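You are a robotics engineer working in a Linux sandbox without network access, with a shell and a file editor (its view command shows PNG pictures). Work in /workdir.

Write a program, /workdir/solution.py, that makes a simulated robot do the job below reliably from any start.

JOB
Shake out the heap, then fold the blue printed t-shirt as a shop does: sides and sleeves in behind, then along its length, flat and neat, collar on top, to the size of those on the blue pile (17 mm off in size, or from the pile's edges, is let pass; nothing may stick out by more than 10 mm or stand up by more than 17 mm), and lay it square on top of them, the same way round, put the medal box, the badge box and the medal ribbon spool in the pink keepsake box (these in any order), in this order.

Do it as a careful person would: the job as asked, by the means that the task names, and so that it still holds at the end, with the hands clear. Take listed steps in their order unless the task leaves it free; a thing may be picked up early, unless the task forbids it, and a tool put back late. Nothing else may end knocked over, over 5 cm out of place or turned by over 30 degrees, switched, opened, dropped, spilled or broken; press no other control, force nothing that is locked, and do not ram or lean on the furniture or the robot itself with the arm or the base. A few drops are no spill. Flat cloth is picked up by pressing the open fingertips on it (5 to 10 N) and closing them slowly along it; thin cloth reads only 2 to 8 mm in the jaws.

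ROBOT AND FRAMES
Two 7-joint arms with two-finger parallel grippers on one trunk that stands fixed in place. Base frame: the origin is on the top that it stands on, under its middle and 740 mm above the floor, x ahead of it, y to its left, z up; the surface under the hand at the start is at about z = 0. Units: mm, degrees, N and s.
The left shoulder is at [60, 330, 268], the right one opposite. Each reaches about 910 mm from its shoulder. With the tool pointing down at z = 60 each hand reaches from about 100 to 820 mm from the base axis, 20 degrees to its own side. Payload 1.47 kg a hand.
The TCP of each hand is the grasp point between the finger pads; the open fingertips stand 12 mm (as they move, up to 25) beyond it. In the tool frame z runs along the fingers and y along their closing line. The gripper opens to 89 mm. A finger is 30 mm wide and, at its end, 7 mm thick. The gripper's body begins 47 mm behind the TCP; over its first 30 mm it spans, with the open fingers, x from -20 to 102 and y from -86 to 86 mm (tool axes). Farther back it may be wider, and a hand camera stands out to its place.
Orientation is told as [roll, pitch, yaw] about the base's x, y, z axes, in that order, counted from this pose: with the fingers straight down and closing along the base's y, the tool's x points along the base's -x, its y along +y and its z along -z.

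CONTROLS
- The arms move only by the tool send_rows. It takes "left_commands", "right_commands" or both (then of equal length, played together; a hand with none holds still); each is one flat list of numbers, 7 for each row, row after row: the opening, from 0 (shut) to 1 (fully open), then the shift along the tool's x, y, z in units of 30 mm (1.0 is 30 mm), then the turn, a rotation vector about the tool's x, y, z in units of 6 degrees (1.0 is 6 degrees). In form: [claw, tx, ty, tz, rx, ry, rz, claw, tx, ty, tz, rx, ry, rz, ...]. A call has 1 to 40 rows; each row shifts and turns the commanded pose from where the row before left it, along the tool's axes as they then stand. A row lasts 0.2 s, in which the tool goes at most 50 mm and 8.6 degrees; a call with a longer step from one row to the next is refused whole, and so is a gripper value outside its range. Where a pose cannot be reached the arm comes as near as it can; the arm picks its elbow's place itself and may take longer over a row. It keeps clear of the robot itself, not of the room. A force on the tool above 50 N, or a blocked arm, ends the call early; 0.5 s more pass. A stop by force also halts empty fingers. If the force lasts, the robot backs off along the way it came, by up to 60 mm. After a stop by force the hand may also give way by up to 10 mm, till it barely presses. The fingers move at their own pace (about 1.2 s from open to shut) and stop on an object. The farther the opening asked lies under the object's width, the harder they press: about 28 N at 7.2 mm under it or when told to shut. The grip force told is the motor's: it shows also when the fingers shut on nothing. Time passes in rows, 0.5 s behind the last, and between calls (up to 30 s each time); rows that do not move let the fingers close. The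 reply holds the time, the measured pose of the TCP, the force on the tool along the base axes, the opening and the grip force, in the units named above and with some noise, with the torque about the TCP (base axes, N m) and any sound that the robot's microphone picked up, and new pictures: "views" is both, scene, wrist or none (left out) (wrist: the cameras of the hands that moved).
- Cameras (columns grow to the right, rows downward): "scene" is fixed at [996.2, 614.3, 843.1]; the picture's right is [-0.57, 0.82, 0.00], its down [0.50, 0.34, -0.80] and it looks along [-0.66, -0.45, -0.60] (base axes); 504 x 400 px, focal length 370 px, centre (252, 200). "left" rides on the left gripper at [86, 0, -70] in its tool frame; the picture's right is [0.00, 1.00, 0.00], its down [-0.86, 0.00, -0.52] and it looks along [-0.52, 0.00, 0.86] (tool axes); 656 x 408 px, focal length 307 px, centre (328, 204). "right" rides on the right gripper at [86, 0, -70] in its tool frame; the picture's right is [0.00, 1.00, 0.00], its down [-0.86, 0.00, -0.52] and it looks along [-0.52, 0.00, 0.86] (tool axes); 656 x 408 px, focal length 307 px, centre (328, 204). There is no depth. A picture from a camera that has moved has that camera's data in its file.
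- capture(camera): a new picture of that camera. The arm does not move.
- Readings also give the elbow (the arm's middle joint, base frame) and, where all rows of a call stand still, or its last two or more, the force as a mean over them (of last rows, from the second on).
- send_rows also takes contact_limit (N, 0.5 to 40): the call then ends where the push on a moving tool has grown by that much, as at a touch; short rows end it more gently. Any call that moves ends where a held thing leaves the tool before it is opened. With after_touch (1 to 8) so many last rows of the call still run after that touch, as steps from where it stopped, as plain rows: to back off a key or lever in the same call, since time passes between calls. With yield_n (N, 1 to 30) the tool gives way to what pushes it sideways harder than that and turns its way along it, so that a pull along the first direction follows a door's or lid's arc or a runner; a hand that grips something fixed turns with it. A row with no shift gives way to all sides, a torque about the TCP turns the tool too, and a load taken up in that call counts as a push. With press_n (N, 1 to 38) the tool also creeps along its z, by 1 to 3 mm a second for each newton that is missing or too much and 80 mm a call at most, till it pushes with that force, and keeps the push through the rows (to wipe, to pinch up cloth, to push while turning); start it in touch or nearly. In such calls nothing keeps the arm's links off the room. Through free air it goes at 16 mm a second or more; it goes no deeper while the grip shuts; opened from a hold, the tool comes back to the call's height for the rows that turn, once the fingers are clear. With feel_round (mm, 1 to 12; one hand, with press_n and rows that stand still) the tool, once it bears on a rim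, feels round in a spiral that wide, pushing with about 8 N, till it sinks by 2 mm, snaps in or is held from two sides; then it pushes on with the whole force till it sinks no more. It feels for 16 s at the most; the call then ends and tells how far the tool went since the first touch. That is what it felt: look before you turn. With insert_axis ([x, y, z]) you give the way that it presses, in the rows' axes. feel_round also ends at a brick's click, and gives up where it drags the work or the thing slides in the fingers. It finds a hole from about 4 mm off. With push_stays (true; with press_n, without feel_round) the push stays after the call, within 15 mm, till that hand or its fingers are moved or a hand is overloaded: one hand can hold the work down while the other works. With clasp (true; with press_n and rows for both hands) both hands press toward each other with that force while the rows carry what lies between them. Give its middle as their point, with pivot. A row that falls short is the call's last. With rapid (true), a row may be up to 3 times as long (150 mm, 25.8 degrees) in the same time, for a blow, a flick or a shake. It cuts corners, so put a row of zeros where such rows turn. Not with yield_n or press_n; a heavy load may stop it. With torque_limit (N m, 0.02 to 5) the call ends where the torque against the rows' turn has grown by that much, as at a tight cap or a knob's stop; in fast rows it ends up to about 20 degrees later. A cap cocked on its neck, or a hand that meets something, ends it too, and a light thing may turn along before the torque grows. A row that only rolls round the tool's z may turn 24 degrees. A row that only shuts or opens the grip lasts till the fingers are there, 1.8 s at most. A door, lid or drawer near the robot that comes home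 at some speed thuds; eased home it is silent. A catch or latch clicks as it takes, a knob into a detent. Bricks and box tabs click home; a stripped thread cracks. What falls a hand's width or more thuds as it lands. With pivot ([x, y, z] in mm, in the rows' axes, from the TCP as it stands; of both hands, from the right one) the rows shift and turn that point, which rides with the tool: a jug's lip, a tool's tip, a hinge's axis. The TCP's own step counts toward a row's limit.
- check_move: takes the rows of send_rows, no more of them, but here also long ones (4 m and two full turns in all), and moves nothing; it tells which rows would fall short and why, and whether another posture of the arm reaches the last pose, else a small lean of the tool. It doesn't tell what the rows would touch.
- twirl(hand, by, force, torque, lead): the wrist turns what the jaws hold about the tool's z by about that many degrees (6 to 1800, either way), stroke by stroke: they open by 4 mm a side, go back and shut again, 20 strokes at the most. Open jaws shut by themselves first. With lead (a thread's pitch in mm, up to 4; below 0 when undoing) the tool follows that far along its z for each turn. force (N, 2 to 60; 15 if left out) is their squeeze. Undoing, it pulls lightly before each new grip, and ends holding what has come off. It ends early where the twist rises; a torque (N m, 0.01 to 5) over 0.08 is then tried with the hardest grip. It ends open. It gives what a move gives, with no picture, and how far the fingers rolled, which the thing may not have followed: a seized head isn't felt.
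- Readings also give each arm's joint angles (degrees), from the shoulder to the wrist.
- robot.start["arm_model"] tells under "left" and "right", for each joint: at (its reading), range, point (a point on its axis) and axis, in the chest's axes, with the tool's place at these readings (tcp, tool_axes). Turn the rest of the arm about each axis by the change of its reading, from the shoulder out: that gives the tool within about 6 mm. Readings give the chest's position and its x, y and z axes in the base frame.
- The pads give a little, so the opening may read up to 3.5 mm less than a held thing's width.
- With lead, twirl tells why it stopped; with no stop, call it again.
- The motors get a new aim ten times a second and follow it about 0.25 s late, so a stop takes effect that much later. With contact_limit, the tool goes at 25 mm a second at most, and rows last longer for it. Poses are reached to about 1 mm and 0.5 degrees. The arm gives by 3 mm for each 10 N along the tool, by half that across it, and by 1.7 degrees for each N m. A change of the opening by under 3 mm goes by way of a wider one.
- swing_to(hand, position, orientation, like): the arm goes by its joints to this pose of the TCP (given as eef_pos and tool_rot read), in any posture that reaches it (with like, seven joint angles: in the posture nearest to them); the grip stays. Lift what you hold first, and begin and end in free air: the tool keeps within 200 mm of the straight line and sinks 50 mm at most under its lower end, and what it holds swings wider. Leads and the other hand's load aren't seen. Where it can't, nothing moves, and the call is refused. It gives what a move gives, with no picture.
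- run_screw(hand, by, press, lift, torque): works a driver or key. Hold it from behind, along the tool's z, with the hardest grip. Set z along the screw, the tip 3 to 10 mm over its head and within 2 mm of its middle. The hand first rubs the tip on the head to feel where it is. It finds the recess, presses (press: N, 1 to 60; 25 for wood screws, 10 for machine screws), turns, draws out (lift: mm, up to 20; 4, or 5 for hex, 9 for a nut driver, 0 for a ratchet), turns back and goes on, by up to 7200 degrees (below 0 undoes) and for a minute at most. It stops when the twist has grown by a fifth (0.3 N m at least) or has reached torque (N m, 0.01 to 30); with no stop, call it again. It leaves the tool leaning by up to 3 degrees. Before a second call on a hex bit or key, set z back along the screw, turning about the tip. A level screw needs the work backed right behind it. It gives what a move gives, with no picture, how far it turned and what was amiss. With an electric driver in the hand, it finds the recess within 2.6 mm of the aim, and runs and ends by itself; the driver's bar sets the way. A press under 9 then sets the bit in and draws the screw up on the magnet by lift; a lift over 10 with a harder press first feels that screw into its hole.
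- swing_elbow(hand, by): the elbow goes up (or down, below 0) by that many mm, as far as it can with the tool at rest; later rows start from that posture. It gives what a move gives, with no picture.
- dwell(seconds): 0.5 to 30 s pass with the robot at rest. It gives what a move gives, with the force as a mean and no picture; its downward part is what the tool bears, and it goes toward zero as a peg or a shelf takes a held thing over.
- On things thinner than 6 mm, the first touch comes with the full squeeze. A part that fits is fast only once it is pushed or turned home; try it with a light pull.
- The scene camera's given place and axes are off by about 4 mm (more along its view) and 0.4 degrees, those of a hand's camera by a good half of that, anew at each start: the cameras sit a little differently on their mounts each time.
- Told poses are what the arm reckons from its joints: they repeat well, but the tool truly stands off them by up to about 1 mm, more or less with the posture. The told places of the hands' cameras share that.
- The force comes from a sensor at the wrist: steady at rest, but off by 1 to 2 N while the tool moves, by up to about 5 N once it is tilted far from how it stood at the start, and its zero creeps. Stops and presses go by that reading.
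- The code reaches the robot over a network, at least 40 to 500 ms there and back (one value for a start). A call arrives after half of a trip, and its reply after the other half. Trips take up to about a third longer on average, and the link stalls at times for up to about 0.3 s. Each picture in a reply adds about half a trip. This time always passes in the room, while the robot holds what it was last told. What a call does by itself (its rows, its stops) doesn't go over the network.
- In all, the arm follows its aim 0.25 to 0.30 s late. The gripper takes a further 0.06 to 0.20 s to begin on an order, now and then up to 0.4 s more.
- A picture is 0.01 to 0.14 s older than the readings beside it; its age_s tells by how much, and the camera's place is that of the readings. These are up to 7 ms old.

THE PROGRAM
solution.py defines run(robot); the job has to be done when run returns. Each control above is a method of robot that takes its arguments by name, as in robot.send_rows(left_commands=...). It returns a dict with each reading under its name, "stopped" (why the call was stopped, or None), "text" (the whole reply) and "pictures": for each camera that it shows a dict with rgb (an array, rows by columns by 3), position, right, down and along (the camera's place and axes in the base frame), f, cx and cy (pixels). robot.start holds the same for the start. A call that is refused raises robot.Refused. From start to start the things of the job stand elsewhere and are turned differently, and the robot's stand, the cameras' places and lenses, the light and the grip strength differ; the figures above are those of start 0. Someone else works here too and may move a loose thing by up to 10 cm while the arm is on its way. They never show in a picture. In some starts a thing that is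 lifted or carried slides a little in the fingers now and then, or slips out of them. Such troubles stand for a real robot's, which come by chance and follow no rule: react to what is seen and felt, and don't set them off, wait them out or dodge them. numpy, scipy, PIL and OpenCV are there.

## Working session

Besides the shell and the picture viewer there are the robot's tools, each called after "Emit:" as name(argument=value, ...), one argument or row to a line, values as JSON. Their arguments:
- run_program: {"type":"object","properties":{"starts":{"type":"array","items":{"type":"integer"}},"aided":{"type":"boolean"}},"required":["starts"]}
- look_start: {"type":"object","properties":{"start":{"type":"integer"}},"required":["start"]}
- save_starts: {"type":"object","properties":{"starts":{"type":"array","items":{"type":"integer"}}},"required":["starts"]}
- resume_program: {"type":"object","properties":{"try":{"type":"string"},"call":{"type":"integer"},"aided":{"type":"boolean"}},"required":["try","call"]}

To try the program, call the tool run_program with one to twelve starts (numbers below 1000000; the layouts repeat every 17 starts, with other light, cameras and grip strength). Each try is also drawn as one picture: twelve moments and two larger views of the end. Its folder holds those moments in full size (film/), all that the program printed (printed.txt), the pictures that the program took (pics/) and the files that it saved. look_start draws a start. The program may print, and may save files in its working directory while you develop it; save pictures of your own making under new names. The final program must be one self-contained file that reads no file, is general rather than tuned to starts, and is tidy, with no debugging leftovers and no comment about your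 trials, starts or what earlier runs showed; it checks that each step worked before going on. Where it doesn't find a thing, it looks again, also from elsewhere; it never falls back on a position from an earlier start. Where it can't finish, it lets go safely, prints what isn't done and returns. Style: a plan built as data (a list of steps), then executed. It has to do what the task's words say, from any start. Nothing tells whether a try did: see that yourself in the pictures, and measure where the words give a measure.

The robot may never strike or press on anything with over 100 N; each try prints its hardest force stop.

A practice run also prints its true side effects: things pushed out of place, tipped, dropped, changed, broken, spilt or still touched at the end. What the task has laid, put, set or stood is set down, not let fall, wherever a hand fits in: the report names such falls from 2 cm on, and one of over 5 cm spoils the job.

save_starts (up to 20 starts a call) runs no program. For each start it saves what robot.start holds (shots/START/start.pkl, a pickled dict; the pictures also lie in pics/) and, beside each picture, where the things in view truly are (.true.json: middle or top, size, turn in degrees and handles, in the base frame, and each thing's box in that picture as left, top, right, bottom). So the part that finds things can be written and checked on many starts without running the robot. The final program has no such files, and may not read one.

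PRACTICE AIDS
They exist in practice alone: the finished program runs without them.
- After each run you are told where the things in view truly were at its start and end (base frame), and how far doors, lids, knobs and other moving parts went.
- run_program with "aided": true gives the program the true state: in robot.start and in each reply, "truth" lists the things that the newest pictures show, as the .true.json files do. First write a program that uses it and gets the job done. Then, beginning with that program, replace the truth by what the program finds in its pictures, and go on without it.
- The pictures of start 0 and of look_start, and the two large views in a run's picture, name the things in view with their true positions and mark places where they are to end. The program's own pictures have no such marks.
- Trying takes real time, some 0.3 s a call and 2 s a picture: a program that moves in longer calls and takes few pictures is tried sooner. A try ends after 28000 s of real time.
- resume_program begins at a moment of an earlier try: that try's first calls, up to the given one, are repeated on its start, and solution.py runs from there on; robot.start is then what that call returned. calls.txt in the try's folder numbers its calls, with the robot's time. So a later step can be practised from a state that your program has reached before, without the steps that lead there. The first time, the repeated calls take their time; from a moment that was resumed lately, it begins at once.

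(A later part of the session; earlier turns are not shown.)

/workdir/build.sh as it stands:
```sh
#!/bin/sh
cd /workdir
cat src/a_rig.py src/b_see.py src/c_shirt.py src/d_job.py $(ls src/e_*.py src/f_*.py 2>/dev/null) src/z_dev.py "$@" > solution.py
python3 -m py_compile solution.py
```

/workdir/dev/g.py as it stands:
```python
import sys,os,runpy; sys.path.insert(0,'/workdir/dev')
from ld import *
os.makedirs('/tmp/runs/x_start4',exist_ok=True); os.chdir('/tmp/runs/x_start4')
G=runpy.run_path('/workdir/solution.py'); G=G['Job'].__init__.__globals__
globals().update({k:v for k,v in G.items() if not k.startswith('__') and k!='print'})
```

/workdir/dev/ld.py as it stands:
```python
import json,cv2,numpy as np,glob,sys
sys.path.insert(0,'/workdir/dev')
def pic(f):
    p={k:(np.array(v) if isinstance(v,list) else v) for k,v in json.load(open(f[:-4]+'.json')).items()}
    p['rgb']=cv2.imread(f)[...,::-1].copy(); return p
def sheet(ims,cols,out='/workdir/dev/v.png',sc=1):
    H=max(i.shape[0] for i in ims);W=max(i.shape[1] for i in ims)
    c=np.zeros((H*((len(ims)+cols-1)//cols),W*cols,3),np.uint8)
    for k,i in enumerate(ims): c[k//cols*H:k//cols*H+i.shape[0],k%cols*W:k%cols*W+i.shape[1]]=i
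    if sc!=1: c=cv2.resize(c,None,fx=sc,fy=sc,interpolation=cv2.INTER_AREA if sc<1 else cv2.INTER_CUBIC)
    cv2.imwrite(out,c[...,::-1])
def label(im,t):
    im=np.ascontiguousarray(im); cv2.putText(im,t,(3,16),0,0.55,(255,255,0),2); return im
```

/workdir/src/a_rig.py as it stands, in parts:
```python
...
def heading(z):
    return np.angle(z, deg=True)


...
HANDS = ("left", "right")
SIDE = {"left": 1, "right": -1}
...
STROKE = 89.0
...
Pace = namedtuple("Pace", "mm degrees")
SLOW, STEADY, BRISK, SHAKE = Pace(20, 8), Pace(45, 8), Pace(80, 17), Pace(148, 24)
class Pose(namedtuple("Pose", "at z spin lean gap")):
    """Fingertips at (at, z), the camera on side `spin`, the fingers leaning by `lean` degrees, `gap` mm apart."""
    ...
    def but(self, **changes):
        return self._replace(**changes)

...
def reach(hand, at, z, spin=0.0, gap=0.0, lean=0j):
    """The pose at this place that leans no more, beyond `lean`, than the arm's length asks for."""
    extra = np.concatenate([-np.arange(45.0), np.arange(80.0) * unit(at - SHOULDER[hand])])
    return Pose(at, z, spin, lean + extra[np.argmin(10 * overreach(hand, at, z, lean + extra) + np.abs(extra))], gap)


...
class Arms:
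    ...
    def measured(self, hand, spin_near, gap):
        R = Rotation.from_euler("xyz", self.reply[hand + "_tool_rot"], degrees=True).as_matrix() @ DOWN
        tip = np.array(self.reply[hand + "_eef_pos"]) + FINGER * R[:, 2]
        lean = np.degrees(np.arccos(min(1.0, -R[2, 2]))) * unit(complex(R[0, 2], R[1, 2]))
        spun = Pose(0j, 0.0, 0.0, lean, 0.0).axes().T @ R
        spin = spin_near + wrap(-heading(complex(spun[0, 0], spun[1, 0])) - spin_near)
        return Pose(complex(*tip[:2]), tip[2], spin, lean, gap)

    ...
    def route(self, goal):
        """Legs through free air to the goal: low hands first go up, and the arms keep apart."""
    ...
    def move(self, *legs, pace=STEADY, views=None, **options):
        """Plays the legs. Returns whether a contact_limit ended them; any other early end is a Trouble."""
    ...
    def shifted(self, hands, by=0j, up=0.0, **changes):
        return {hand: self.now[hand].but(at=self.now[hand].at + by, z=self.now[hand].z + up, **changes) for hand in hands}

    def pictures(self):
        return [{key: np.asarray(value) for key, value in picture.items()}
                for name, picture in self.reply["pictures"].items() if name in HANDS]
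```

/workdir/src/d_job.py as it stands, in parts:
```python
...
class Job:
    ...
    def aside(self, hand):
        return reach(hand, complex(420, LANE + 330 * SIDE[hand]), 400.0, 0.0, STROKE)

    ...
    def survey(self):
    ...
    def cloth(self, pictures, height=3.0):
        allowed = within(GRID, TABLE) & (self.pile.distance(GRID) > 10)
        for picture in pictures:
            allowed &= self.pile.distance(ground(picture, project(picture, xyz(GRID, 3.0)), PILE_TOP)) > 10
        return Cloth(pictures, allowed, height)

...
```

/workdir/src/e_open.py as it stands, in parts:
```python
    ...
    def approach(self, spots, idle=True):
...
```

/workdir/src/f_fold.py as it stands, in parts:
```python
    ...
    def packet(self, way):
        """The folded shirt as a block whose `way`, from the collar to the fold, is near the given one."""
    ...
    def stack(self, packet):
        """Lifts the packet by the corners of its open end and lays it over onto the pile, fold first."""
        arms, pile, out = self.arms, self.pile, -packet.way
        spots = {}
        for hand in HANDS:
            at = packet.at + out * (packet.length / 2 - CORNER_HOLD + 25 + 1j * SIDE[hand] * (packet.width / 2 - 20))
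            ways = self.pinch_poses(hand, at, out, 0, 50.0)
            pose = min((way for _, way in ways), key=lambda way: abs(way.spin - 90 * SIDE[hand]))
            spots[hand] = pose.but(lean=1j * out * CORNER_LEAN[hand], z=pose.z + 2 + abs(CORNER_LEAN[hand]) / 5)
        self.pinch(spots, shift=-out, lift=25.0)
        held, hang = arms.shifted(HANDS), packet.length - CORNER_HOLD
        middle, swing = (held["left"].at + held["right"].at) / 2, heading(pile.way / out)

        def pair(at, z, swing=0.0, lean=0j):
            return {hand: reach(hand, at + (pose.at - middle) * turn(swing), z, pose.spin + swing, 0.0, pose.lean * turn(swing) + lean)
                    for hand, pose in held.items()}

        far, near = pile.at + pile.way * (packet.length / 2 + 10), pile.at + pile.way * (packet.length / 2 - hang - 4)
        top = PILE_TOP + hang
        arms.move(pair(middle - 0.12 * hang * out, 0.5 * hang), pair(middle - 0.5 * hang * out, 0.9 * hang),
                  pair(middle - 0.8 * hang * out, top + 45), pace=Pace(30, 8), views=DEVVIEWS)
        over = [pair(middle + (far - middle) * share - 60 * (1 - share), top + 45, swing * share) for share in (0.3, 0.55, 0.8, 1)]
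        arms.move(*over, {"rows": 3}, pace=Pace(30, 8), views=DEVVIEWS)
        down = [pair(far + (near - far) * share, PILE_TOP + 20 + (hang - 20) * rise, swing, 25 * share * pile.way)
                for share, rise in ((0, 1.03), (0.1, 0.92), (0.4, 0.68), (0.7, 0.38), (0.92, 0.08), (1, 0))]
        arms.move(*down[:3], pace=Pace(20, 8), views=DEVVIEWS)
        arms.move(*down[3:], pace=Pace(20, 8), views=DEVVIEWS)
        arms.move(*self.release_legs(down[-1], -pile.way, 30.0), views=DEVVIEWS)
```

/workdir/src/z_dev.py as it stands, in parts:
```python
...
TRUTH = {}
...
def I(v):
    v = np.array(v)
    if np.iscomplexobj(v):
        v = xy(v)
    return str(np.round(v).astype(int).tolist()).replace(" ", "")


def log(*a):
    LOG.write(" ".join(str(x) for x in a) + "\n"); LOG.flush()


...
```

```bash
cd /workdir && cat runs/016_start4/log.txt | cut -c1-420 | tail -40; cat dev/x1.py; cat dev/zoom.py dev/hm.py dev/raw.py; nproc; ls runs/016_start4 runs/016_start4/pics | head -70
```

```text
Wed Dec 23 17:39:31 2026
  #1 survey:642 t317 w8 |l [460,399,453] F[0,0,0] g88.8 e31 |r [460,-229,453] F[0,0,0] g88.8 e-26 
  #2 look:679 t320 w13 |l [400,231,473] F[0,0,0] g88.8 e47 |r [400,-70,474] F[0,0,0] g88.8 e-3 
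LOOK 1 call 2 area 43172 own [[246,159,20],[230,35,21],[293,116,16],[321,77,14]] neck [217,95,2] top 48.0 open 0.3
PACKET [313,86] -2 225 201
PINCH turn_round l [417,83] z2 spin -92 lean 0
  #3 pinch:832 t323 w22 |l [420,84,28] F[0,1,5] g39.6 e270 |r [419,-250,426] F[0,0,0] g88.8 e19 
  #4 pinch:838 t326 w45 |l [399,84,39] F[0,0,0] g4.0 e257 
  #5 turn_round:1198 t335 w127 |l [336,85,39] F[0,0,0] g4.0 e144 
  #6 turn_round:1199 t337 w144 |l [310,85,119] F[0,0,0] g29.6 e-50 
  #7 look:679 t340 w149 |l [400,229,471] F[0,0,0] g88.8 e-80 |r [399,-70,473] F[0,0,0] g88.8 e-3 
LOOK 2 call 7 area 41628 own [[454,-27,20],[512,88,16],[426,29,16],[414,76,14]] neck [505,23,2] top 46.0 open 0.29
PACKET [415,57] 163 217 198
PINCH stack l [510,110] z6 spin 73 lean 5 r [464,-41] z8 spin -107 lean 20
  #8 pinch:832 t344 w157 |l [512,112,30] F[-1,0,3] g50.8 e139 |r [462,-49,33] F[0,0,1] g50.0 e198 
  #9 pinch:838 t347 w194 |l [489,120,55] F[0,0,0] g6.8 e113 |r [438,-42,57] F[0,0,0] g4.0 e166 
  #10 stack:1220 t350 w228 |l [366,158,278] F[-1,0,0] g6.8 e-53 |r [317,-4,276] F[0,0,0] g4.0 e-42 
  #11 stack:1223 t357 w312 |l [645,514,278] F[0,0,0] g6.8 e277 |r [653,333,259] F[0,0,0] g3.6 e291 
  #12 stack:1226 t360 w346 |l [572,504,188] F[0,0,0] g6.8 e196 |r [589,329,181] F[0,0,0] g3.6 e255 
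  #13 stack:1227 t364 w393 |l [465,492,92] F[0,0,1] g6.4 e112 |r [486,323,91] F[0,0,1] g3.6 e197 
  #14 stack:1228 t366 w415 |l [420,486,173] F[0,0,0] g29.6 e83 |r [442,318,170] F[0,0,0] g30.0 e166 
  #15 pile_look:1338 t369 w420 |r [420,-250,425] F[0,0,0] g88.8 e26 
  #16 pile_look:1340 t371 w423 |l [508,489,313] F[-1,0,0] g88.8 e73 
  #17 pile_look:1340 t373 w426 |l [508,349,313] F[0,0,0] g88.8 e28 
PILE [537,418] 7 {'name': 'blue printed t-shirt', 'centre': [552.0, 428.0, 63.0], 'corners': [[663.0, 350.0, 67.0], [610.0, 544.0, 59.0], [438.0, 488.0, 60.0], [461.0, 329.0, 63.0]], 'top_z': 93.0, 'own_corners': [[479.0, 347.0, 70.0], [454.0, 466.0, 73.0], [542.0, 403.0, 58.0], [567.0, 453.0, 60.0]], 'lies_open': 0.28, 'neck': [470.0, 414.0, 67.0]}
END t 373.2 wall 425

def rect(cloth, ref):
    (x, y), (a, b), angle = cv2.minAreaRect(np.float32(xy(cloth.line)))
    way, length, width = max(((turn(angle + 90 * k), (a, b)[k % 2], (b, a)[k % 2]) for k in range(4)), key=lambda o: (o[0] / ref).real)
    log("RECT", I(complex(x, y)), round(heading(way)), round(length), round(width))
    return Block(complex(x, y), way, length, width, 0.0, 20.0)

def close_look(job, at):
    goal = {h: Pose(at + 95j * SIDE[h] - 10, 270.0, 0.0, 24 + 0j - 8j * SIDE[h], STROKE) for h in HANDS}
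    job.arms.move(*job.arms.route(goal), {"rows": 2}, pace=BRISK, views="wrist")
    return job.cloth(job.arms.pictures())

def end_spots(job, blk, out, inset, half, gap):
    across = 1j * out * np.sign(out.real)
    spots = {}
    for hand in HANDS:
        ways = job.pinch_poses(hand, blk.at + out * (blk.length / 2 - inset) + half * SIDE[hand] * across, out, 0, gap)
        pose = min((way for _, way in ways), key=lambda way: abs(way.spin - 90 * SIDE[hand]))
        spots[hand] = pose.but(lean=-SIDE[hand] * 6 * across, z=pose.z + 1)
    return spots

def two(job, spots, mid, z, lean=0j):
    m = (spots["left"].at + spots["right"].at) / 2
    return {h: reach(h, p.at - m + mid, z, p.spin, 0.0, p.lean + lean) for h, p in spots.items()}

def hang_lay(job, spots, out, L, x_touch, way, lane=90.0, end_z=20.0, end_lean=0.0):
    arms = job.arms
    m = (spots["left"].at + spots["right"].at) / 2
    arms.move(two(job, spots, m - out * .12 * L, .5 * L), two(job, spots, m - out * .5 * L, .9 * L), two(job, spots, m - out * .8 * L, L + 50), pace=Pace(35, 8))
    arms.move(two(job, spots, complex(x_touch, lane), L + 50), {"rows": 3}, views="both")
    log("HANG", I([arms.width(h) * 10 for h in HANDS]))
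    legs = [two(job, spots, complex(x_touch + way * L * s, lane), end_z + (L - 8 - end_z) * r, -way * end_lean * s) for s, r in ((0, 1.08), (0.1, 0.92), (0.4, 0.68), (0.7, 0.38), (0.92, 0.08), (1, 0))]
    arms.move(*legs[:3], pace=Pace(25, 8), views="both")
    arms.move(*legs[3:], pace=Pace(25, 8), views="both")
    arms.move(*job.release_legs(legs[-1], 0.7 * way, 30.0))

@guarded
def run(robot):
    job = Job(robot); job.survey()
    blk = rect(close_look(job, 320 + 90j), 1)
    spots = end_spots(job, blk, blk.way, 14.0, 64.0, 44.0)
    job.pinch(spots, lift=25.0)
    hang_lay(job, spots, blk.way, 212.0, 560.0, -1)
    blk = rect(close_look(job, 450 + 90j), 1)
    spots = end_spots(job, blk, blk.way, 32.0, 68.0, 56.0)
    job.pinch(spots, lift=25.0)
    hang_lay(job, spots, blk.way, 198.0, 330.0, 1)
    blk = rect(close_look(job, 440 + 90j), 1)
"""zoom.py COLS x0 x1 y0 y1 height scale run/prefix[:cams] ...  -> overhead mosaics at 1 mm/px*scale"""
from g import *
import sys,glob
cols=int(sys.argv[1]); x0,x1,y0,y1,h,sc=map(float,sys.argv[2:8]); ims=[]
for a in sys.argv[8:]:
    a,_,cams=a.partition(':'); d,n=a.split('/')
    fs=[f for f in sorted(glob.glob(f'/workdir/runs/{d}/pics/{n}_*.png')) if 'scene' not in f and (not cams or f.split('_')[-1][0] in cams)]
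    W=np.arange(x0,x1,1/sc)[:,None]+1j*np.arange(y0,y1,1/sc); out=0;m_=0
    for f in fs:
        q=pic(f); px=project(q,xyz(W,h))-(.5+.5j)
        m=cv2.remap(unshaded(q),px.real.astype(np.float32),px.imag.astype(np.float32),1)>.99
        w=m/(1+np.abs(W-complex(*q['position'][:2]))/50)**6
        out=out+cv2.remap(q['rgb'],px.real.astype(np.float32),px.imag.astype(np.float32),2)*w[...,None]; m_=m_+w
    im=np.ascontiguousarray(np.clip(1.25*out/np.maximum(m_,1e-20)[...,None],0,255).astype(np.uint8))
    for y in range(int(np.ceil(y0/50)*50),int(y1),50): cv2.line(im,(int((y-y0)*sc),len(im)-8),(int((y-y0)*sc),len(im)),(255,255,0),1)
    for x in range(int(np.ceil(x0/50)*50),int(x1),50): cv2.line(im,(0,int((x-x0)*sc)),(8,int((x-x0)*sc)),(255,255,0),1)
    ims.append(label(im,a.replace('_start','.')))
sheet(ims,cols)
"""hm.py COLS run/n1,n2:cx,cy,floor[,half_x,half_y] ... -> picture + stereo height map"""
from g import *
import sys,glob
def heights(ps,W,zs):
    grey=[]
    for q in ps:
        g=np.log(q['rgb'].astype(np.float32).mean(2)+8); grey.append(cv2.GaussianBlur(g,(0,0),.7)-cv2.GaussianBlur(g,(0,0),3.5))
    cost=[];rgbs=[]
    for z in zs:
        v=[];m=[];c=[]
        for q,g in zip(ps,grey):
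            px=project(q,xyz(W,z))-(.5+.5j); X,Y=px.real.astype(np.float32),px.imag.astype(np.float32)
            v.append(cv2.remap(g,X,Y,1)); m.append(cv2.remap(unshaded(q),X,Y,1)>.99); c.append(cv2.remap(q['rgb'],X,Y,1))
        B=lambda a:cv2.GaussianBlur(np.float32(a),(0,0),4.5); s=0;n=0
        for i in range(len(ps)):
            for j in range(i):
                k=m[i]&m[j]; s=s+k*B(v[i]*v[j])/np.sqrt(B(v[i]**2)*B(v[j]**2)+1e-9); n=n+k
        cost.append(s/np.maximum(n,1)); rgbs.append((np.array(c)*np.array(m)[...,None]).sum(0)/np.maximum(np.sum(m,0),1)[...,None])
    cost=ndi.gaussian_filter(np.array(cost),(0.7,1.5,1.5)); k=ndi.median_filter(cost.argmax(0),5)
    return zs[k],cost.max(0),np.take_along_axis(np.array(rgbs),k[None,...,None],0)[0]
if __name__=='__main__':
  ims=[]
  for a in sys.argv[2:]:
    a,_,c=a.partition(':'); d,ns=a.split('/'); cx,cy,fl,*h=map(float,c.split(',')); hx,hy=h or (150,140)
    ps=[pic(f) for n in ns.split(',') for f in sorted(glob.glob(f'/workdir/runs/{d}/pics/{n}_*.png')) if 'scene' not in f]
    W=np.arange(cx-hx,cx+hx,1.25)[:,None]+1j*np.arange(cy-hy,cy+hy,1.25)
    z,q,rgb=heights(ps,W,np.arange(fl-(45 if fl>20 else 2),fl+56,1.5)); z=z-fl
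    blue=ndi.binary_fill_holes((rgb[...,2]>1.4*rgb[...,0]))&(z>2)
    t=z[ndi.binary_erosion(blue,iterations=4)&(q>.35)]
    txt=' '.join(str(int(v)) for v in np.percentile(t,(10,50,90,99.7))); print(a,'pct 10/50/90/max',txt)
    col=cv2.applyColorMap(np.uint8(np.clip(z/50*255,0,255)),cv2.COLORMAP_TURBO)[...,::-1].copy(); col[q<.25]//=3
    for k in range(0,51,10): cv2.rectangle(col,(k*2,len(col)-6),(k*2+19,len(col)),cv2.applyColorMap(np.uint8([[k/50*255]]),cv2.COLORMAP_TURBO)[0,0,::-1].tolist(),-1)
    up=lambda im:cv2.resize(im,None,fx=1.5,fy=1.5)
    ims+=[label(up(np.uint8(np.clip(rgb*1.25,0,255))),a.replace('_start','.')),label(up(col),txt)]
  sheet(ims,int(sys.argv[1]))
"""raw.py COLS SCALE run/name[:x0,y0,x1,y1] ..."""
from ld import *
ims=[]
for a in sys.argv[3:]:
    a,_,c=a.partition(':'); d,n=a.split('/'); im=cv2.imread(f'/workdir/runs/{d}/pics/{n}.png')[...,::-1]
    if c: x0,y0,x1,y1=map(int,c.split(',')); im=im[y0:y1,x0:x1]
    s=float(sys.argv[2])*(2.2 if 'scene' in n and c else 1); ims.append(label(cv2.resize(im,None,fx=s,fy=s,interpolation=cv2.INTER_CUBIC),a.replace('_start','.')))
sheet(ims,int(sys.argv[1]))
2
runs/016_start4:
calls.txt
film
film.png
log.txt
pics
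printed.txt
solution.py
top01.png
top02.png

runs/016_start4/pics:
149_left.json
149_left.png
149_right.json
149_right.png
150_left.json
150_left.png
150_right.json
150_right.png
151_left.json
151_left.png
151_right.json
151_right.png
157_left.json
157_left.png
157_right.json
157_right.png
160_left.json
160_left.png
160_right.json
160_right.png
160_scene.json
160_scene.png
161_left.json
161_left.png
161_right.json
161_right.png
161_scene.json
161_scene.png
162_left.json
162_left.png
162_right.json
162_right.png
162_scene.json
162_scene.png
163_left.json
163_left.png
163_right.json
163_right.png
163_scene.json
163_scene.png
164_left.json
164_left.png
164_right.json
164_right.png
164_scene.json
164_scene.png
166_left.json
166_left.png
167_left.json
167_left.png
```

```bash
cd /workdir && cat > dev/x3.py <<'EOF'

def close_look(job, at):
    goal = {h: Pose(at + 95j * SIDE[h] - 10, 270.0, 0.0, 24 + 0j - 8j * SIDE[h], STROKE) for h in HANDS}
    job.arms.move(*job.arms.route(goal), {"rows": 2}, pace=BRISK, views="wrist")
    return job.cloth(job.arms.pictures(), 10.0)

def nudge(job, hand, at, spin, to, swing, floor=0.0, push=5.0):
    arms = job.arms
    top = reach(hand, at, floor + 45, spin, STROKE)
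    arms.move(*job.approach({hand: top}), {hand: top}, pace=BRISK)
    arms.move({hand: top.but(z=floor - 13)}, pace=Pace(5, 8), contact_limit=3)
    low = arms.now[hand]
    log("TOUCH z", round(low.z + 12.6 - floor, 1))
    half = low.but(at=(at + to) / 2, spin=spin + swing / 2)
    arms.move({"rows": 3, hand: low}, {hand: half}, pace=Pace(12, 7), press_n=push, views="both")
    arms.move({hand: low.but(at=to, spin=spin + swing)}, pace=Pace(12, 7), press_n=push, views="both")
    arms.move(arms.shifted([hand], up=100), pace=Pace(30, 8))
    arms.now[hand] = arms.measured(hand, spin + swing, STROKE)

@guarded
def run(robot):
    job = Job(robot); job.survey()
    p = job.packet(1)
    close_look(job, p.at)
    nudge(job, "left", p.at, -90 + heading(p.way), 420 + 85j, 180.0)
    p = job.packet(-1)
    close_look(job, p.at)
EOF
./build.sh dev/x3.py && python3 dev/mock.py 4 3 runs/016_start4/pics/149 runs/016_start4/pics/150 2>&1 | tail -5; cat dev/mock.py | head -40; cut -c1-200 /tmp/runs/mock_start4/log.txt
```

```text
ok, robot time 23.6
"""dry run: kinematic stand-in that replays stored pictures, to catch coding errors and over-long rows"""
import sys,os,pickle,runpy,numpy as np,json
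sys.path.insert(0,'/workdir/dev')
from ld import pic
from base import orient,angles,Rot
class R:
    class Refused(Exception): pass
    def __init__(s,n,pics):
        s.start=pickle.load(open(f'/workdir/shots/{n}/start.pkl','rb'))
        s.start['truth']=json.load(open(f'/workdir/shots/{n}/pics/000_scene.true.json'))['things']
        s.r=dict(s.start); s.pics=pics; s.k=0
    def check_move(s,**k):
        for c in k.values(): assert len(c)<=280,len(c)
        return dict(text='every row is in reach')
    def send_rows(s,left_commands=None,right_commands=None,views=None,rapid=False,**k):
        r=dict(s.r); hs=[]
        assert not (rapid and 'contact_limit' in k)
        if left_commands and right_commands: assert len(left_commands)==len(right_commands)
        for h,c in (('left',left_commands),('right',right_commands)):
            if not c: continue
            c=np.array(c).reshape(-1,7); assert len(c)<=40; hs.append(h)
            p=np.array(r[h+'_eef_pos']);Q=orient(*r[h+'_tool_rot'])
            for w in c:
                assert 0<=w[0]<=1 and np.linalg.norm(w[1:4])*30<=(150 if rapid else 50) and np.linalg.norm(w[4:])*6<=(25.8 if rapid else 8.6),w
                p=p+Q@w[1:4]*30;Q=Q@Rot.from_rotvec(np.radians(w[4:]*6)).as_matrix()
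            r[h+'_eef_pos']=list(p);r[h+'_tool_rot']=list(angles(Q));r[h+'_gripper_width']=max(W,88.8*w[0]);n=len(c)
        r['time_s']=round(r['time_s']+.6+.2*n,1); r['pictures']={}
        if views=='wrist':
            P=s.pics[min(s.k,len(s.pics)-1)]; s.k+=1; r['pictures']={h:P[h] for h in hs}
        s.r=r; return r
    def dwell(s,seconds): return s.r
if __name__=='__main__':
    n=int(sys.argv[1]); W=float(sys.argv[2]); os.makedirs(f'/tmp/runs/mock_start{n}',exist_ok=True)
    pics=[{h:pic(f'/workdir/{a}_{h}.png') for h in ('left','right')} for a in sys.argv[3:]]
    os.chdir(f'/tmp/runs/mock_start{n}')
    r=R(n,pics); runpy.run_path('/workdir/solution.py')['run'](r); print('ok, robot time',r.r['time_s'])
Wed Dec 23 17:52:01 2026
  #1 survey:642 t3 w0 |l [460,400,453] F[0,0,0] g88.8 e102 |r [460,-230,453] F[0,0,0] g88.8 e43 
  #2 look:679 t4 w1 |l [400,230,473] F[0,0,0] g88.8 e102 |r [400,-70,473] F[0,0,0] g88.8 e43 
LOOK 1 call 2 area 34688 own [[555,110,2],[482,93,1],[429,202,1],[531,32,1]] neck [383,126,2] top 113.0 open 0.2
  #3 close_look:1338 t6 w1 |l [300,190,293] F[0,0,0] g88.8 e102 |r [300,-7,293] F[0,0,0] g88.8 e43 
LOOK 2 call 3 area 34688 own [[555,110,2],[482,93,1],[429,202,1],[531,32,1]] neck [383,126,2] top 113.0 open 0.2
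  #4 nudge:1344 t8 w1 |l [320,91,70] F[0,0,0] g88.8 e102 |r [420,-250,425] F[0,0,0] g88.8 e43 
  #5 nudge:1345 t11 w1 |l [320,91,12] F[0,0,0] g88.8 e102 
TOUCH z -0.4
  #6 nudge:1349 t15 w1 |l [370,88,12] F[0,0,0] g88.8 e102 
  #7 nudge:1350 t19 w1 |l [420,85,12] F[0,0,0] g88.8 e102 
  #8 nudge:1351 t20 w1 |l [420,85,112] F[0,0,0] g88.8 e102 
  #9 look:679 t22 w1 |l [400,230,473] F[0,0,0] g88.8 e102 |r [400,-70,473] F[0,0,0] g88.8 e43 
LOOK 3 call 9 area 34688 own [[555,110,2],[482,93,1],[429,202,1],[531,32,1]] neck [383,126,2] top 113.0 open 0.2
  #10 close_look:1338 t24 w1 |l [300,190,293] F[0,0,0] g88.8 e102 |r [300,-7,293] F[0,0,0] g88.8 e43 
LOOK 4 call 10 area 34688 own [[555,110,2],[482,93,1],[429,202,1],[531,32,1]] neck [383,126,2] top 113.0 open 0.2
END t 23.6 wall 1
```

Emit:
resume_program(
  try="014_start4",
  call=109,
  aided=true,
)

```text
start 4: the program ran to its end; ended at 342 s after 10 calls; force stops 0; side effects: none; picture: runs/017_start4/film.png
truly, at the start (base frame, mm): blue printed t-shirt middle [475.0, 102.0, 33.0], its own corners (two of the hem, then the upper outer ends) [[555.0, 110.0, 2.0], [482.0, 93.0, 1.0], [429.0, 202.0, 1.0], [531.0, 32.0, 1.0]], the middle of its top edge [383.0, 126.0, 2.0], 20% lying open; medal box middle [486.0, -226.0, 19.0], turned 164.0 degrees; keepsake box top [536.0, -364.0, 4.0], turned 90.0 degrees; badge box middle [417.0, -206.0, 20.0], turned 164.0 degrees; medal ribbon spool middle [473.0, -141.0, 21.0], turned 164.0 degrees; folded blue t-shirt middle [537.0, 420.0, 39.0], turned 97.0 degrees; folded blue t-shirt middle [535.0, 417.0, 18.0], turned 95.0 degrees; shirt board middle [534.0, 418.0, 4.0], turned 96.0 degrees; keepsake board middle [461.0, -183.0, 4.0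], turned 164.0 degrees; pink keepsake box middle [536.0, -364.0, 23.0], turned 90.0 degrees
truly, at the end (base frame, mm): blue printed t-shirt middle [402.0, 80.0, 12.0], its own corners (two of the hem, then the upper outer ends) [[474.0, 4.0, 19.0], [509.0, 125.0, 15.0], [435.0, 52.0, 16.0], [412.0, 95.0, 14.0]], the middle of its top edge [512.0, 61.0, 2.0], 29% lying open; medal box middle [312.0, -413.0, 11.0], turned 88.0 degrees; keepsake box top [536.0, -364.0, 4.0], turned 90.0 degrees; badge box middle [393.0, -410.0, 12.0], turned 90.0 degrees; medal ribbon spool middle [350.0, -361.0, 13.0], turned 170.0 degrees; keepsake board middle [461.0, -183.0, 4.0], turned 164.0 degrees; folded blue t-shirt middle [537.0, 420.0, 39.0], turned 97.0 degrees; folded blue t-shirt middle [535.0, 417.0, 18.0], turned 95.0 degrees; shirt board middle [534.0, 418.0, 4.0], turned 96.0 degrees
```

```bash
cd /workdir && cut -c1-220 runs/017_start4/log.txt; ls runs/017_start4/pics | tr '\n' ' '; cd dev && python3 hm.py 4 017_start4/151:315,86,0 017_start4/158:410,80,0
```

```text
Wed Dec 23 17:52:46 2026
  #1 survey:642 t316 w9 |l [460,402,452] F[0,0,1] g88.8 e31 |r [460,-230,453] F[0,0,0] g88.8 e-26 
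  #2 look:679 t318 w13 |l [400,230,472] F[0,1,0] g88.8 e48 |r [400,-69,472] F[0,0,0] g88.8 e-3 
LOOK 1 call 2 area 43096 own [[246,159,20],[230,35,21],[293,116,16],[321,77,14]] neck [217,95,2] top 48.0 open 0.3
  #3 close_look:1338 t321 w17 |l [294,185,292] F[0,0,0] g88.8 e8 |r [293,-11,292] F[0,0,0] g88.8 e-66 
LOOK 2 call 3 area 43228 own [[246,159,20],[230,35,21],[293,116,16],[321,77,14]] neck [217,95,2] top 48.0 open 0.3
  #4 nudge:1344 t324 w21 |l [314,87,69] F[-1,0,0] g88.8 e220 |r [419,-250,425] F[0,0,0] g88.8 e23 
  #5 nudge:1345 t327 w39 |l [315,87,21] F[-1,0,2] g88.8 e242 STOP stopped in row 12 (left hand): the force on the tool changed by as much as was asked; the commanded 
TOUCH z 8.3
  #6 nudge:1349 t332 w80 |l [366,86,18] F[-1,0,6] g90.0 e226 
  #7 nudge:1350 t336 w117 |l [420,86,19] F[-1,1,6] g89.2 e224 
  #8 nudge:1351 t338 w128 |l [420,86,117] F[0,0,0] g88.8 e136 
  #9 look:679 t340 w132 |l [400,230,474] F[0,0,0] g88.8 e-80 |r [400,-69,473] F[0,0,0] g88.8 e4 
LOOK 3 call 9 area 43512 own [[474,4,19],[509,125,15],[435,52,16],[412,95,14]] neck [512,61,2] top 43.0 open 0.29
  #10 close_look:1338 t342 w136 |l [393,175,293] F[0,0,0] g88.8 e-127 |r [394,-21,294] F[0,0,0] g88.8 e0 
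LOOK 4 call 10 area 43784 own [[474,4,19],[509,125,15],[435,52,16],[412,95,14]] neck [512,61,2] top 43.0 open 0.29
END t 342.0 wall 135
149_left.json 149_left.png 149_right.json 149_right.png 150_left.json 150_left.png 150_right.json 150_right.png 151_left.json 151_left.png 151_right.json 151_right.png 152_left.json 152_left.png 152_right.json 152_right.png 155_left.json 155_left.png 155_scene.json 155_scene.png 156_left.json 156_left.png 156_scene.json 156_scene.png 158_left.json 158_left.png 158_right.json 158_right.png 159_left.json 159_left.png 159_right.json 159_right.png 017_start4/151 pct 10/50/90/max 13 26 43 46
017_start4/158 pct 10/50/90/max 13 25 37 55
```

```bash
cd /workdir/dev && python3 hm.py 4 017_start4/151:315,86,0 017_start4/159:405,80,0
```

```text
017_start4/151 pct 10/50/90/max 13 26 43 46
017_start4/159 pct 10/50/90/max 13 23 34 49
```

View /workdir/dev/v.png

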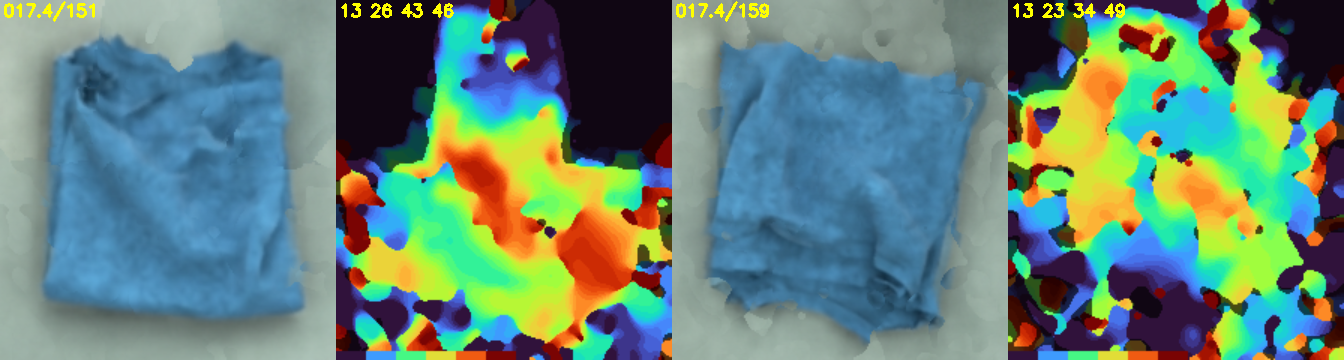

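```bash
cd /workdir/dev && python3 zoom.py 2 170 560 -70 240 15 1.6 017_start4/151 017_start4/159
```

```text
(no output)
```

View /workdir/dev/v.png

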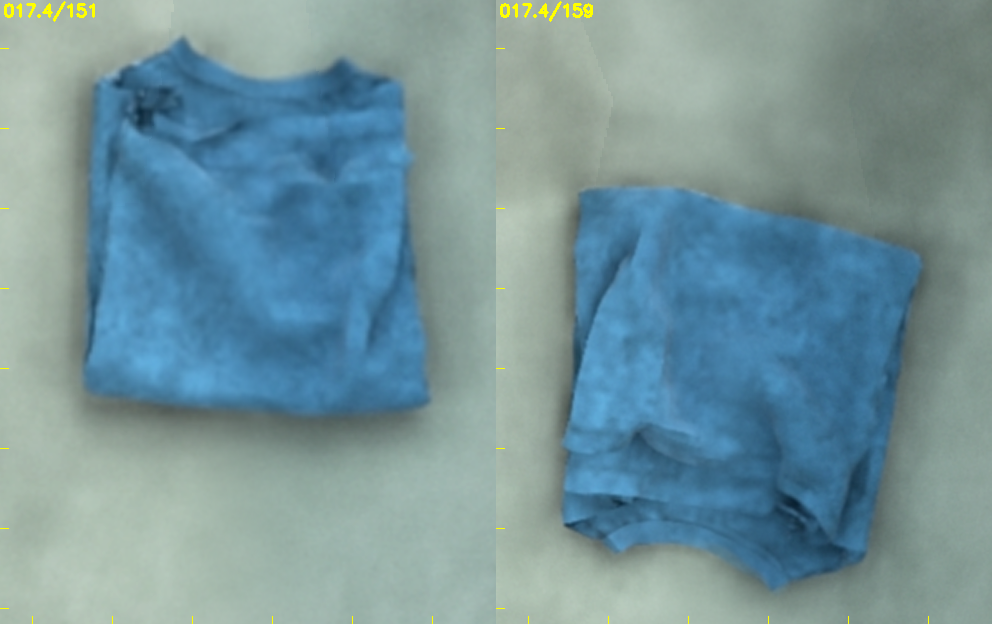

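```bash
cd /workdir/dev && python3 hm.py 2 016_start4/166,167:537,419,50 && cp v.png /tmp/a.png && python3 raw.py 3 1.0 016_start4/160_scene:120,40,400,260 016_start4/162_scene:220,120,480,340 016_start4/163_scene:220,120,480,340 && python3 -c "
import cv2,numpy as np
a=cv2.imread('/tmp/a.png');b=cv2.imread('v.png');b=cv2.resize(b,None,fx=.7,fy=.7);a=cv2.resize(a,None,fx=1.4,fy=1.4)
w=max(a.shape[1],b.shape[1]);p=lambda i:np.pad(i,((0,0),(0,w-i.shape[1]),(0,0)))
cv2.imwrite('v.png',np.vstack([p(a),p(b)]))"; tail -12 ../runs/017_start4/calls.txt | cut -c1-150
```

```text
016_start4/166,167 pct 10/50/90/max 19 28 36 39
108 311.6 s send_rows
109 314.2 s send_rows
110 316.0 s send_rows
111 318.4 s send_rows
112 320.7 s send_rows
113 323.8 s send_rows
114 327.1 s send_rows
115 331.6 s send_rows
116 335.7 s send_rows
117 337.6 s send_rows
118 339.8 s send_rows
119 342.0 s send_rows
```

View /workdir/dev/v.png

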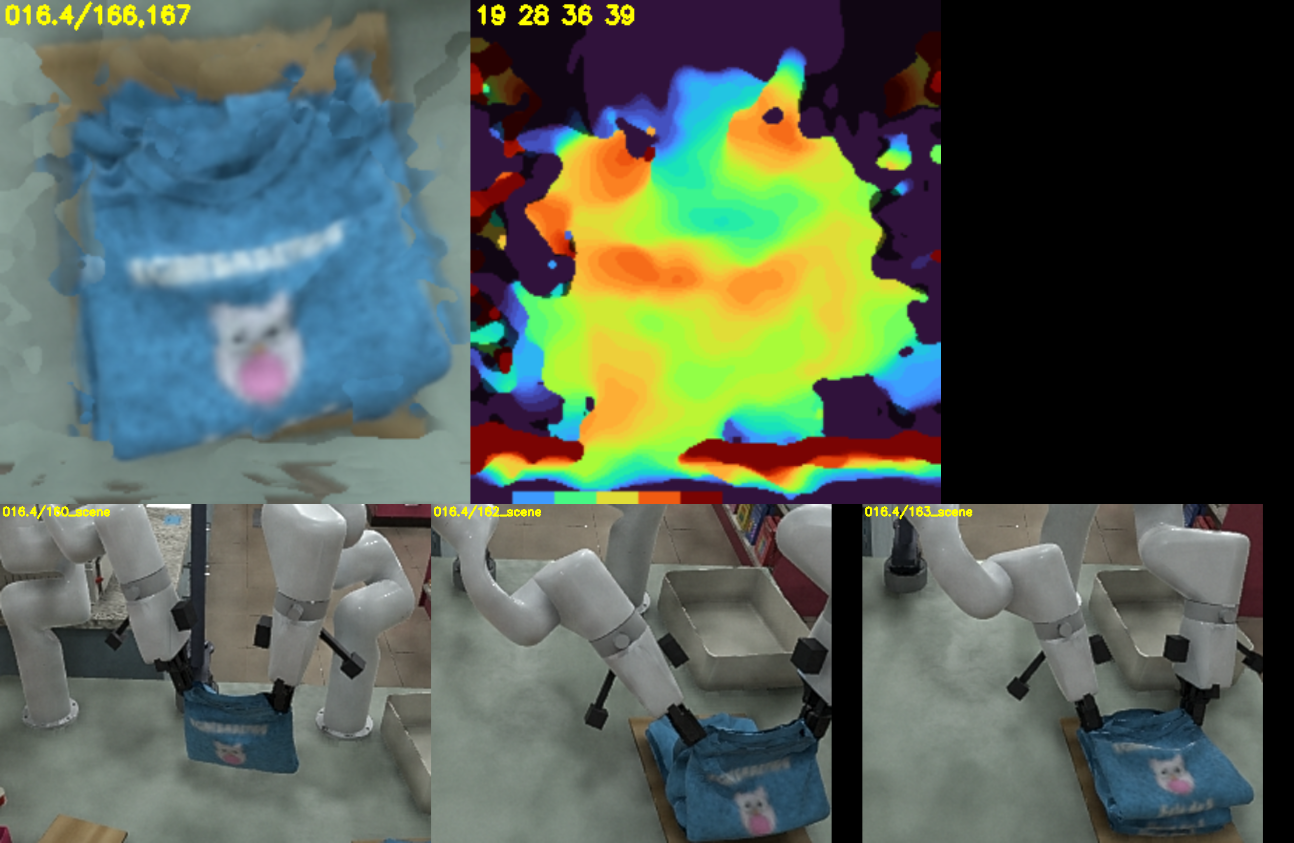

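```bash
cd /workdir
sed -i 's/far, near = pile.at + pile.way \* (packet.length \/ 2 + 10)/far, near = pile.at + pile.way * (packet.length \/ 2 - 2)/' src/f_fold.py && cat > dev/x4.py <<'EOF'
DEVVIEWS = None
def pile_look(job):
    job.arms.move(*job.arms.route({"right": job.aside("right")}), pace=BRISK)
    for d in (-20 + 70j, -20 - 70j, -20):
        job.arms.move(*job.arms.route({"left": Pose(job.pile.at + d, 290.0, 0.0, 24 + 0j, STROKE)}), {"rows": 2}, pace=BRISK, views="wrist")
    log("PILE", I(job.pile.at), round(heading(job.pile.way)), TRUTH.get("blue printed t-shirt"), TRUTH.get("folded blue t-shirt1"))

def nudge(job, hand, at, spin, to, swing, floor=0.0, push=5.0):
    arms = job.arms
    top = reach(hand, at, floor + 45, spin, STROKE)
    arms.move(*job.approach({hand: top}), {hand: top}, pace=BRISK)
    arms.move({hand: top.but(z=floor - 13)}, pace=Pace(5, 8), contact_limit=2)
    low = arms.now[hand]
    log("TOUCH z", round(low.z + 12.6 - floor, 1))
    arms.move({"rows": 2, hand: low}, {hand: low.but(at=to, spin=spin + swing)}, {"rows": 2}, pace=Pace(5, 3), press_n=push)
    arms.move(arms.shifted([hand], up=100), pace=Pace(30, 8))
    arms.now[hand] = arms.measured(hand, spin + swing, STROKE)

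@guarded
def run(robot):
    job = Job(robot); job.survey()
    job.stack(job.packet(-1))
    pile_look(job)
    nudge(job, "left", job.pile.at, 0.0, job.pile.at - 10j, -5.0, 50.0, 3.0)
    pile_look(job)
EOF
./build.sh dev/x4.py && python3 dev/mock.py 4 3 runs/017_start4/pics/149 runs/017_start4/pics/158 2>&1 | tail -5;  cut -c1-200 /tmp/runs/mock_start4/log.txt | tail -5
```

```text
ok, robot time 43.2
  #19 pile_look:1339 t41 w1 |l [506,486,313] F[0,0,0] g88.8 e102 
  #20 pile_look:1339 t42 w1 |l [506,346,313] F[0,0,0] g88.8 e102 
  #21 pile_look:1339 t43 w1 |l [506,416,313] F[0,0,0] g88.8 e102 
PILE [536,416] 6 {'name': 'blue printed t-shirt', 'centre': [475.0, 102.0, 33.0], 'corners': [[578.0, 56.0, 2.0], [486.0, 206.0, 7.0], [362.0, 127.0, 4.0], [447.0, 20.0, 11.0]], 'top_z': 113.0, 'own_c
END t 43.2 wall 1
```

Emit:
resume_program(
  try="017_start4",
  call=119,
  aided=true,
)

```text
start 4: the program ran to its end; ended at 400 s after 21 calls; force stops 0; side effects: none; picture: runs/018_start4/film.png
truly, at the start (base frame, mm): blue printed t-shirt middle [475.0, 102.0, 33.0], its own corners (two of the hem, then the upper outer ends) [[555.0, 110.0, 2.0], [482.0, 93.0, 1.0], [429.0, 202.0, 1.0], [531.0, 32.0, 1.0]], the middle of its top edge [383.0, 126.0, 2.0], 20% lying open; medal box middle [486.0, -226.0, 19.0], turned 164.0 degrees; keepsake box top [536.0, -364.0, 4.0], turned 90.0 degrees; badge box middle [417.0, -206.0, 20.0], turned 164.0 degrees; medal ribbon spool middle [473.0, -141.0, 21.0], turned 164.0 degrees; folded blue t-shirt middle [537.0, 420.0, 39.0], turned 97.0 degrees; folded blue t-shirt middle [535.0, 417.0, 18.0], turned 95.0 degrees; shirt board middle [534.0, 418.0, 4.0], turned 96.0 degrees; keepsake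 board middle [461.0, -183.0, 4.0], turned 164.0 degrees; pink keepsake box middle [536.0, -364.0, 23.0], turned 90.0 degrees
truly, at the end (base frame, mm): blue printed t-shirt middle [563.0, 469.0, 63.0], its own corners (two of the hem, then the upper outer ends) [[499.0, 324.0, 50.0], [446.0, 477.0, 71.0], [544.0, 416.0, 58.0], [583.0, 487.0, 104.0]], the middle of its top edge [517.0, 539.0, 87.0], 31% lying open; medal box middle [312.0, -413.0, 11.0], turned 88.0 degrees; keepsake box top [536.0, -364.0, 4.0], turned 90.0 degrees; badge box middle [393.0, -410.0, 12.0], turned 90.0 degrees; medal ribbon spool middle [350.0, -361.0, 13.0], turned 170.0 degrees; folded blue t-shirt middle [537.0, 420.0, 39.0], turned 97.0 degrees; folded blue t-shirt middle [535.0, 417.0, 18.0], turned 95.0 degrees; shirt board middle [534.0, 418.0, 4.0], turned 96.0 degrees; keepsake board middle [461.0, -183.0, 4.0], turned 164.0 degrees; shirt tub middle [190.0, 528.0, 45.0], turned 98.0 degrees; pink keepsake box middle [536.0, -364.0, 23.0], turned 90.0 degrees
```

```bash
cd /workdir && cut -c1-330 runs/018_start4/log.txt; ls runs/018_start4/pics | tr '\n' ' '
```

```text
Wed Dec 23 17:59:15 2026
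  #1 survey:642 t345 w141 |l [461,399,452] F[0,0,0] g88.8 e-9 |r [459,-230,451] F[0,0,0] g88.8 e-26 
  #2 look:679 t348 w146 |l [401,230,473] F[0,0,0] g88.8 e-72 |r [400,-71,473] F[0,0,0] g88.8 e1 
LOOK 1 call 2 area 43580 own [[474,4,19],[509,125,15],[435,52,16],[412,95,14]] neck [512,61,2] top 43.0 open 0.29
PINCH stack l [507,140] z6 spin 79 lean 5 r [476,-17] z8 spin -101 lean 20
  #3 pinch:832 t352 w154 |l [507,142,31] F[0,0,2] g50.4 e130 |r [475,-24,32] F[0,0,1] g50.4 e208 
  #4 pinch:838 t359 w248 |l [482,147,56] F[0,0,0] g5.6 e103 |r [450,-20,56] F[0,0,0] g3.6 e178 
  #5 stack:1220 t362 w278 |l [351,174,289] F[0,0,-1] g5.6 e-61 |r [318,5,288] F[0,0,0] g3.6 e-25 
  #6 stack:1223 t367 w330 |l [638,515,287] F[0,0,-1] g5.6 e276 |r [644,333,272] F[0,0,0] g3.6 e293 
  #7 stack:1226 t370 w350 |l [565,505,194] F[0,0,0] g5.6 e196 |r [581,330,192] F[0,0,0] g3.2 e241 
  #8 stack:1227 t373 w380 |l [457,492,92] F[0,0,1] g5.6 e114 |r [478,323,94] F[0,0,0] g3.2 e178 
  #9 stack:1228 t375 w398 |l [414,486,172] F[0,0,0] g30.0 e79 |r [434,317,173] F[1,0,0] g30.4 e147 
  #10 pile_look:1337 t377 w401 |r [420,-250,423] F[0,0,0] g88.4 e34 
  #11 pile_look:1339 t380 w405 |l [508,489,313] F[0,0,0] g88.8 e74 
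  #12 pile_look:1339 t382 w408 |l [507,349,312] F[0,0,0] g88.8 e28 
  #13 pile_look:1339 t384 w411 |l [508,418,312] F[-1,0,0] g88.8 e53 
PILE [537,419] 7 {'name': 'blue printed t-shirt', 'centre': [563.0, 469.0, 64.0], 'corners': [[648.0, 374.0, 50.0], [591.0, 572.0, 28.0], [437.0, 492.0, 63.0], [474.0, 326.0, 56.0]], 'top_z': 111.0, 'own_corners': [[498.0, 329.0, 52.0], [447.0, 477.0, 72.0], [546.0, 417.0, 60.0], [580.0, 485.0, 104.0]], 'lies_open': 0.31, 'neck'
  #14 nudge:1345 t386 w414 |l [537,418,119] F[0,0,0] g88.8 e183 |r [421,-251,424] F[0,0,0] g88.4 e35 
  #15 nudge:1346 t390 w429 |l [537,418,72] F[0,0,0] g88.8 e208 STOP stopped in row 12 (left hand): the force on the tool changed by as much as was asked; the commanded 
TOUCH z 9.7
  #16 nudge:1349 t392 w446 |l [537,410,68] F[-1,0,2] g88.8 e208 
  #17 nudge:1350 t393 w458 |l [537,409,167] F[0,0,0] g88.8 e155 
  #18 pile_look:1337 t394 w463 |r [421,-251,424] F[0,0,0] g88.4 e36 
  #19 pile_look:1339 t396 w466 |l [506,489,313] F[0,0,0] g88.8 e-10 
  #20 pile_look:1339 t398 w468 |l [506,349,313] F[-1,0,0] g88.8 e-4 
  #21 pile_look:1339 t400 w470 |l [507,419,313] F[-1,1,0] g88.8 e-11 
PILE [537,419] 7 {'name': 'blue printed t-shirt', 'centre': [563.0, 469.0, 63.0], 'corners': [[648.0, 374.0, 50.0], [593.0, 571.0, 42.0], [437.0, 492.0, 62.0], [472.0, 325.0, 56.0]], 'top_z': 111.0, 'own_corners': [[499.0, 324.0, 50.0], [446.0, 477.0, 71.0], [544.0, 416.0, 58.0], [583.0, 487.0, 104.0]], 'lies_open': 0.31, 'neck'
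END t 399.6 wall 470
161_left.json 161_left.png 161_right.json 161_right.png 162_left.json 162_left.png 162_right.json 162_right.png 163_left.json 163_left.png 163_right.json 163_right.png 174_left.json 174_left.png 175_left.json 175_left.png 176_left.json 176_left.png 183_left.json 183_left.png 184_left.json 184_left.png 185_left.json 185_left.png 
```

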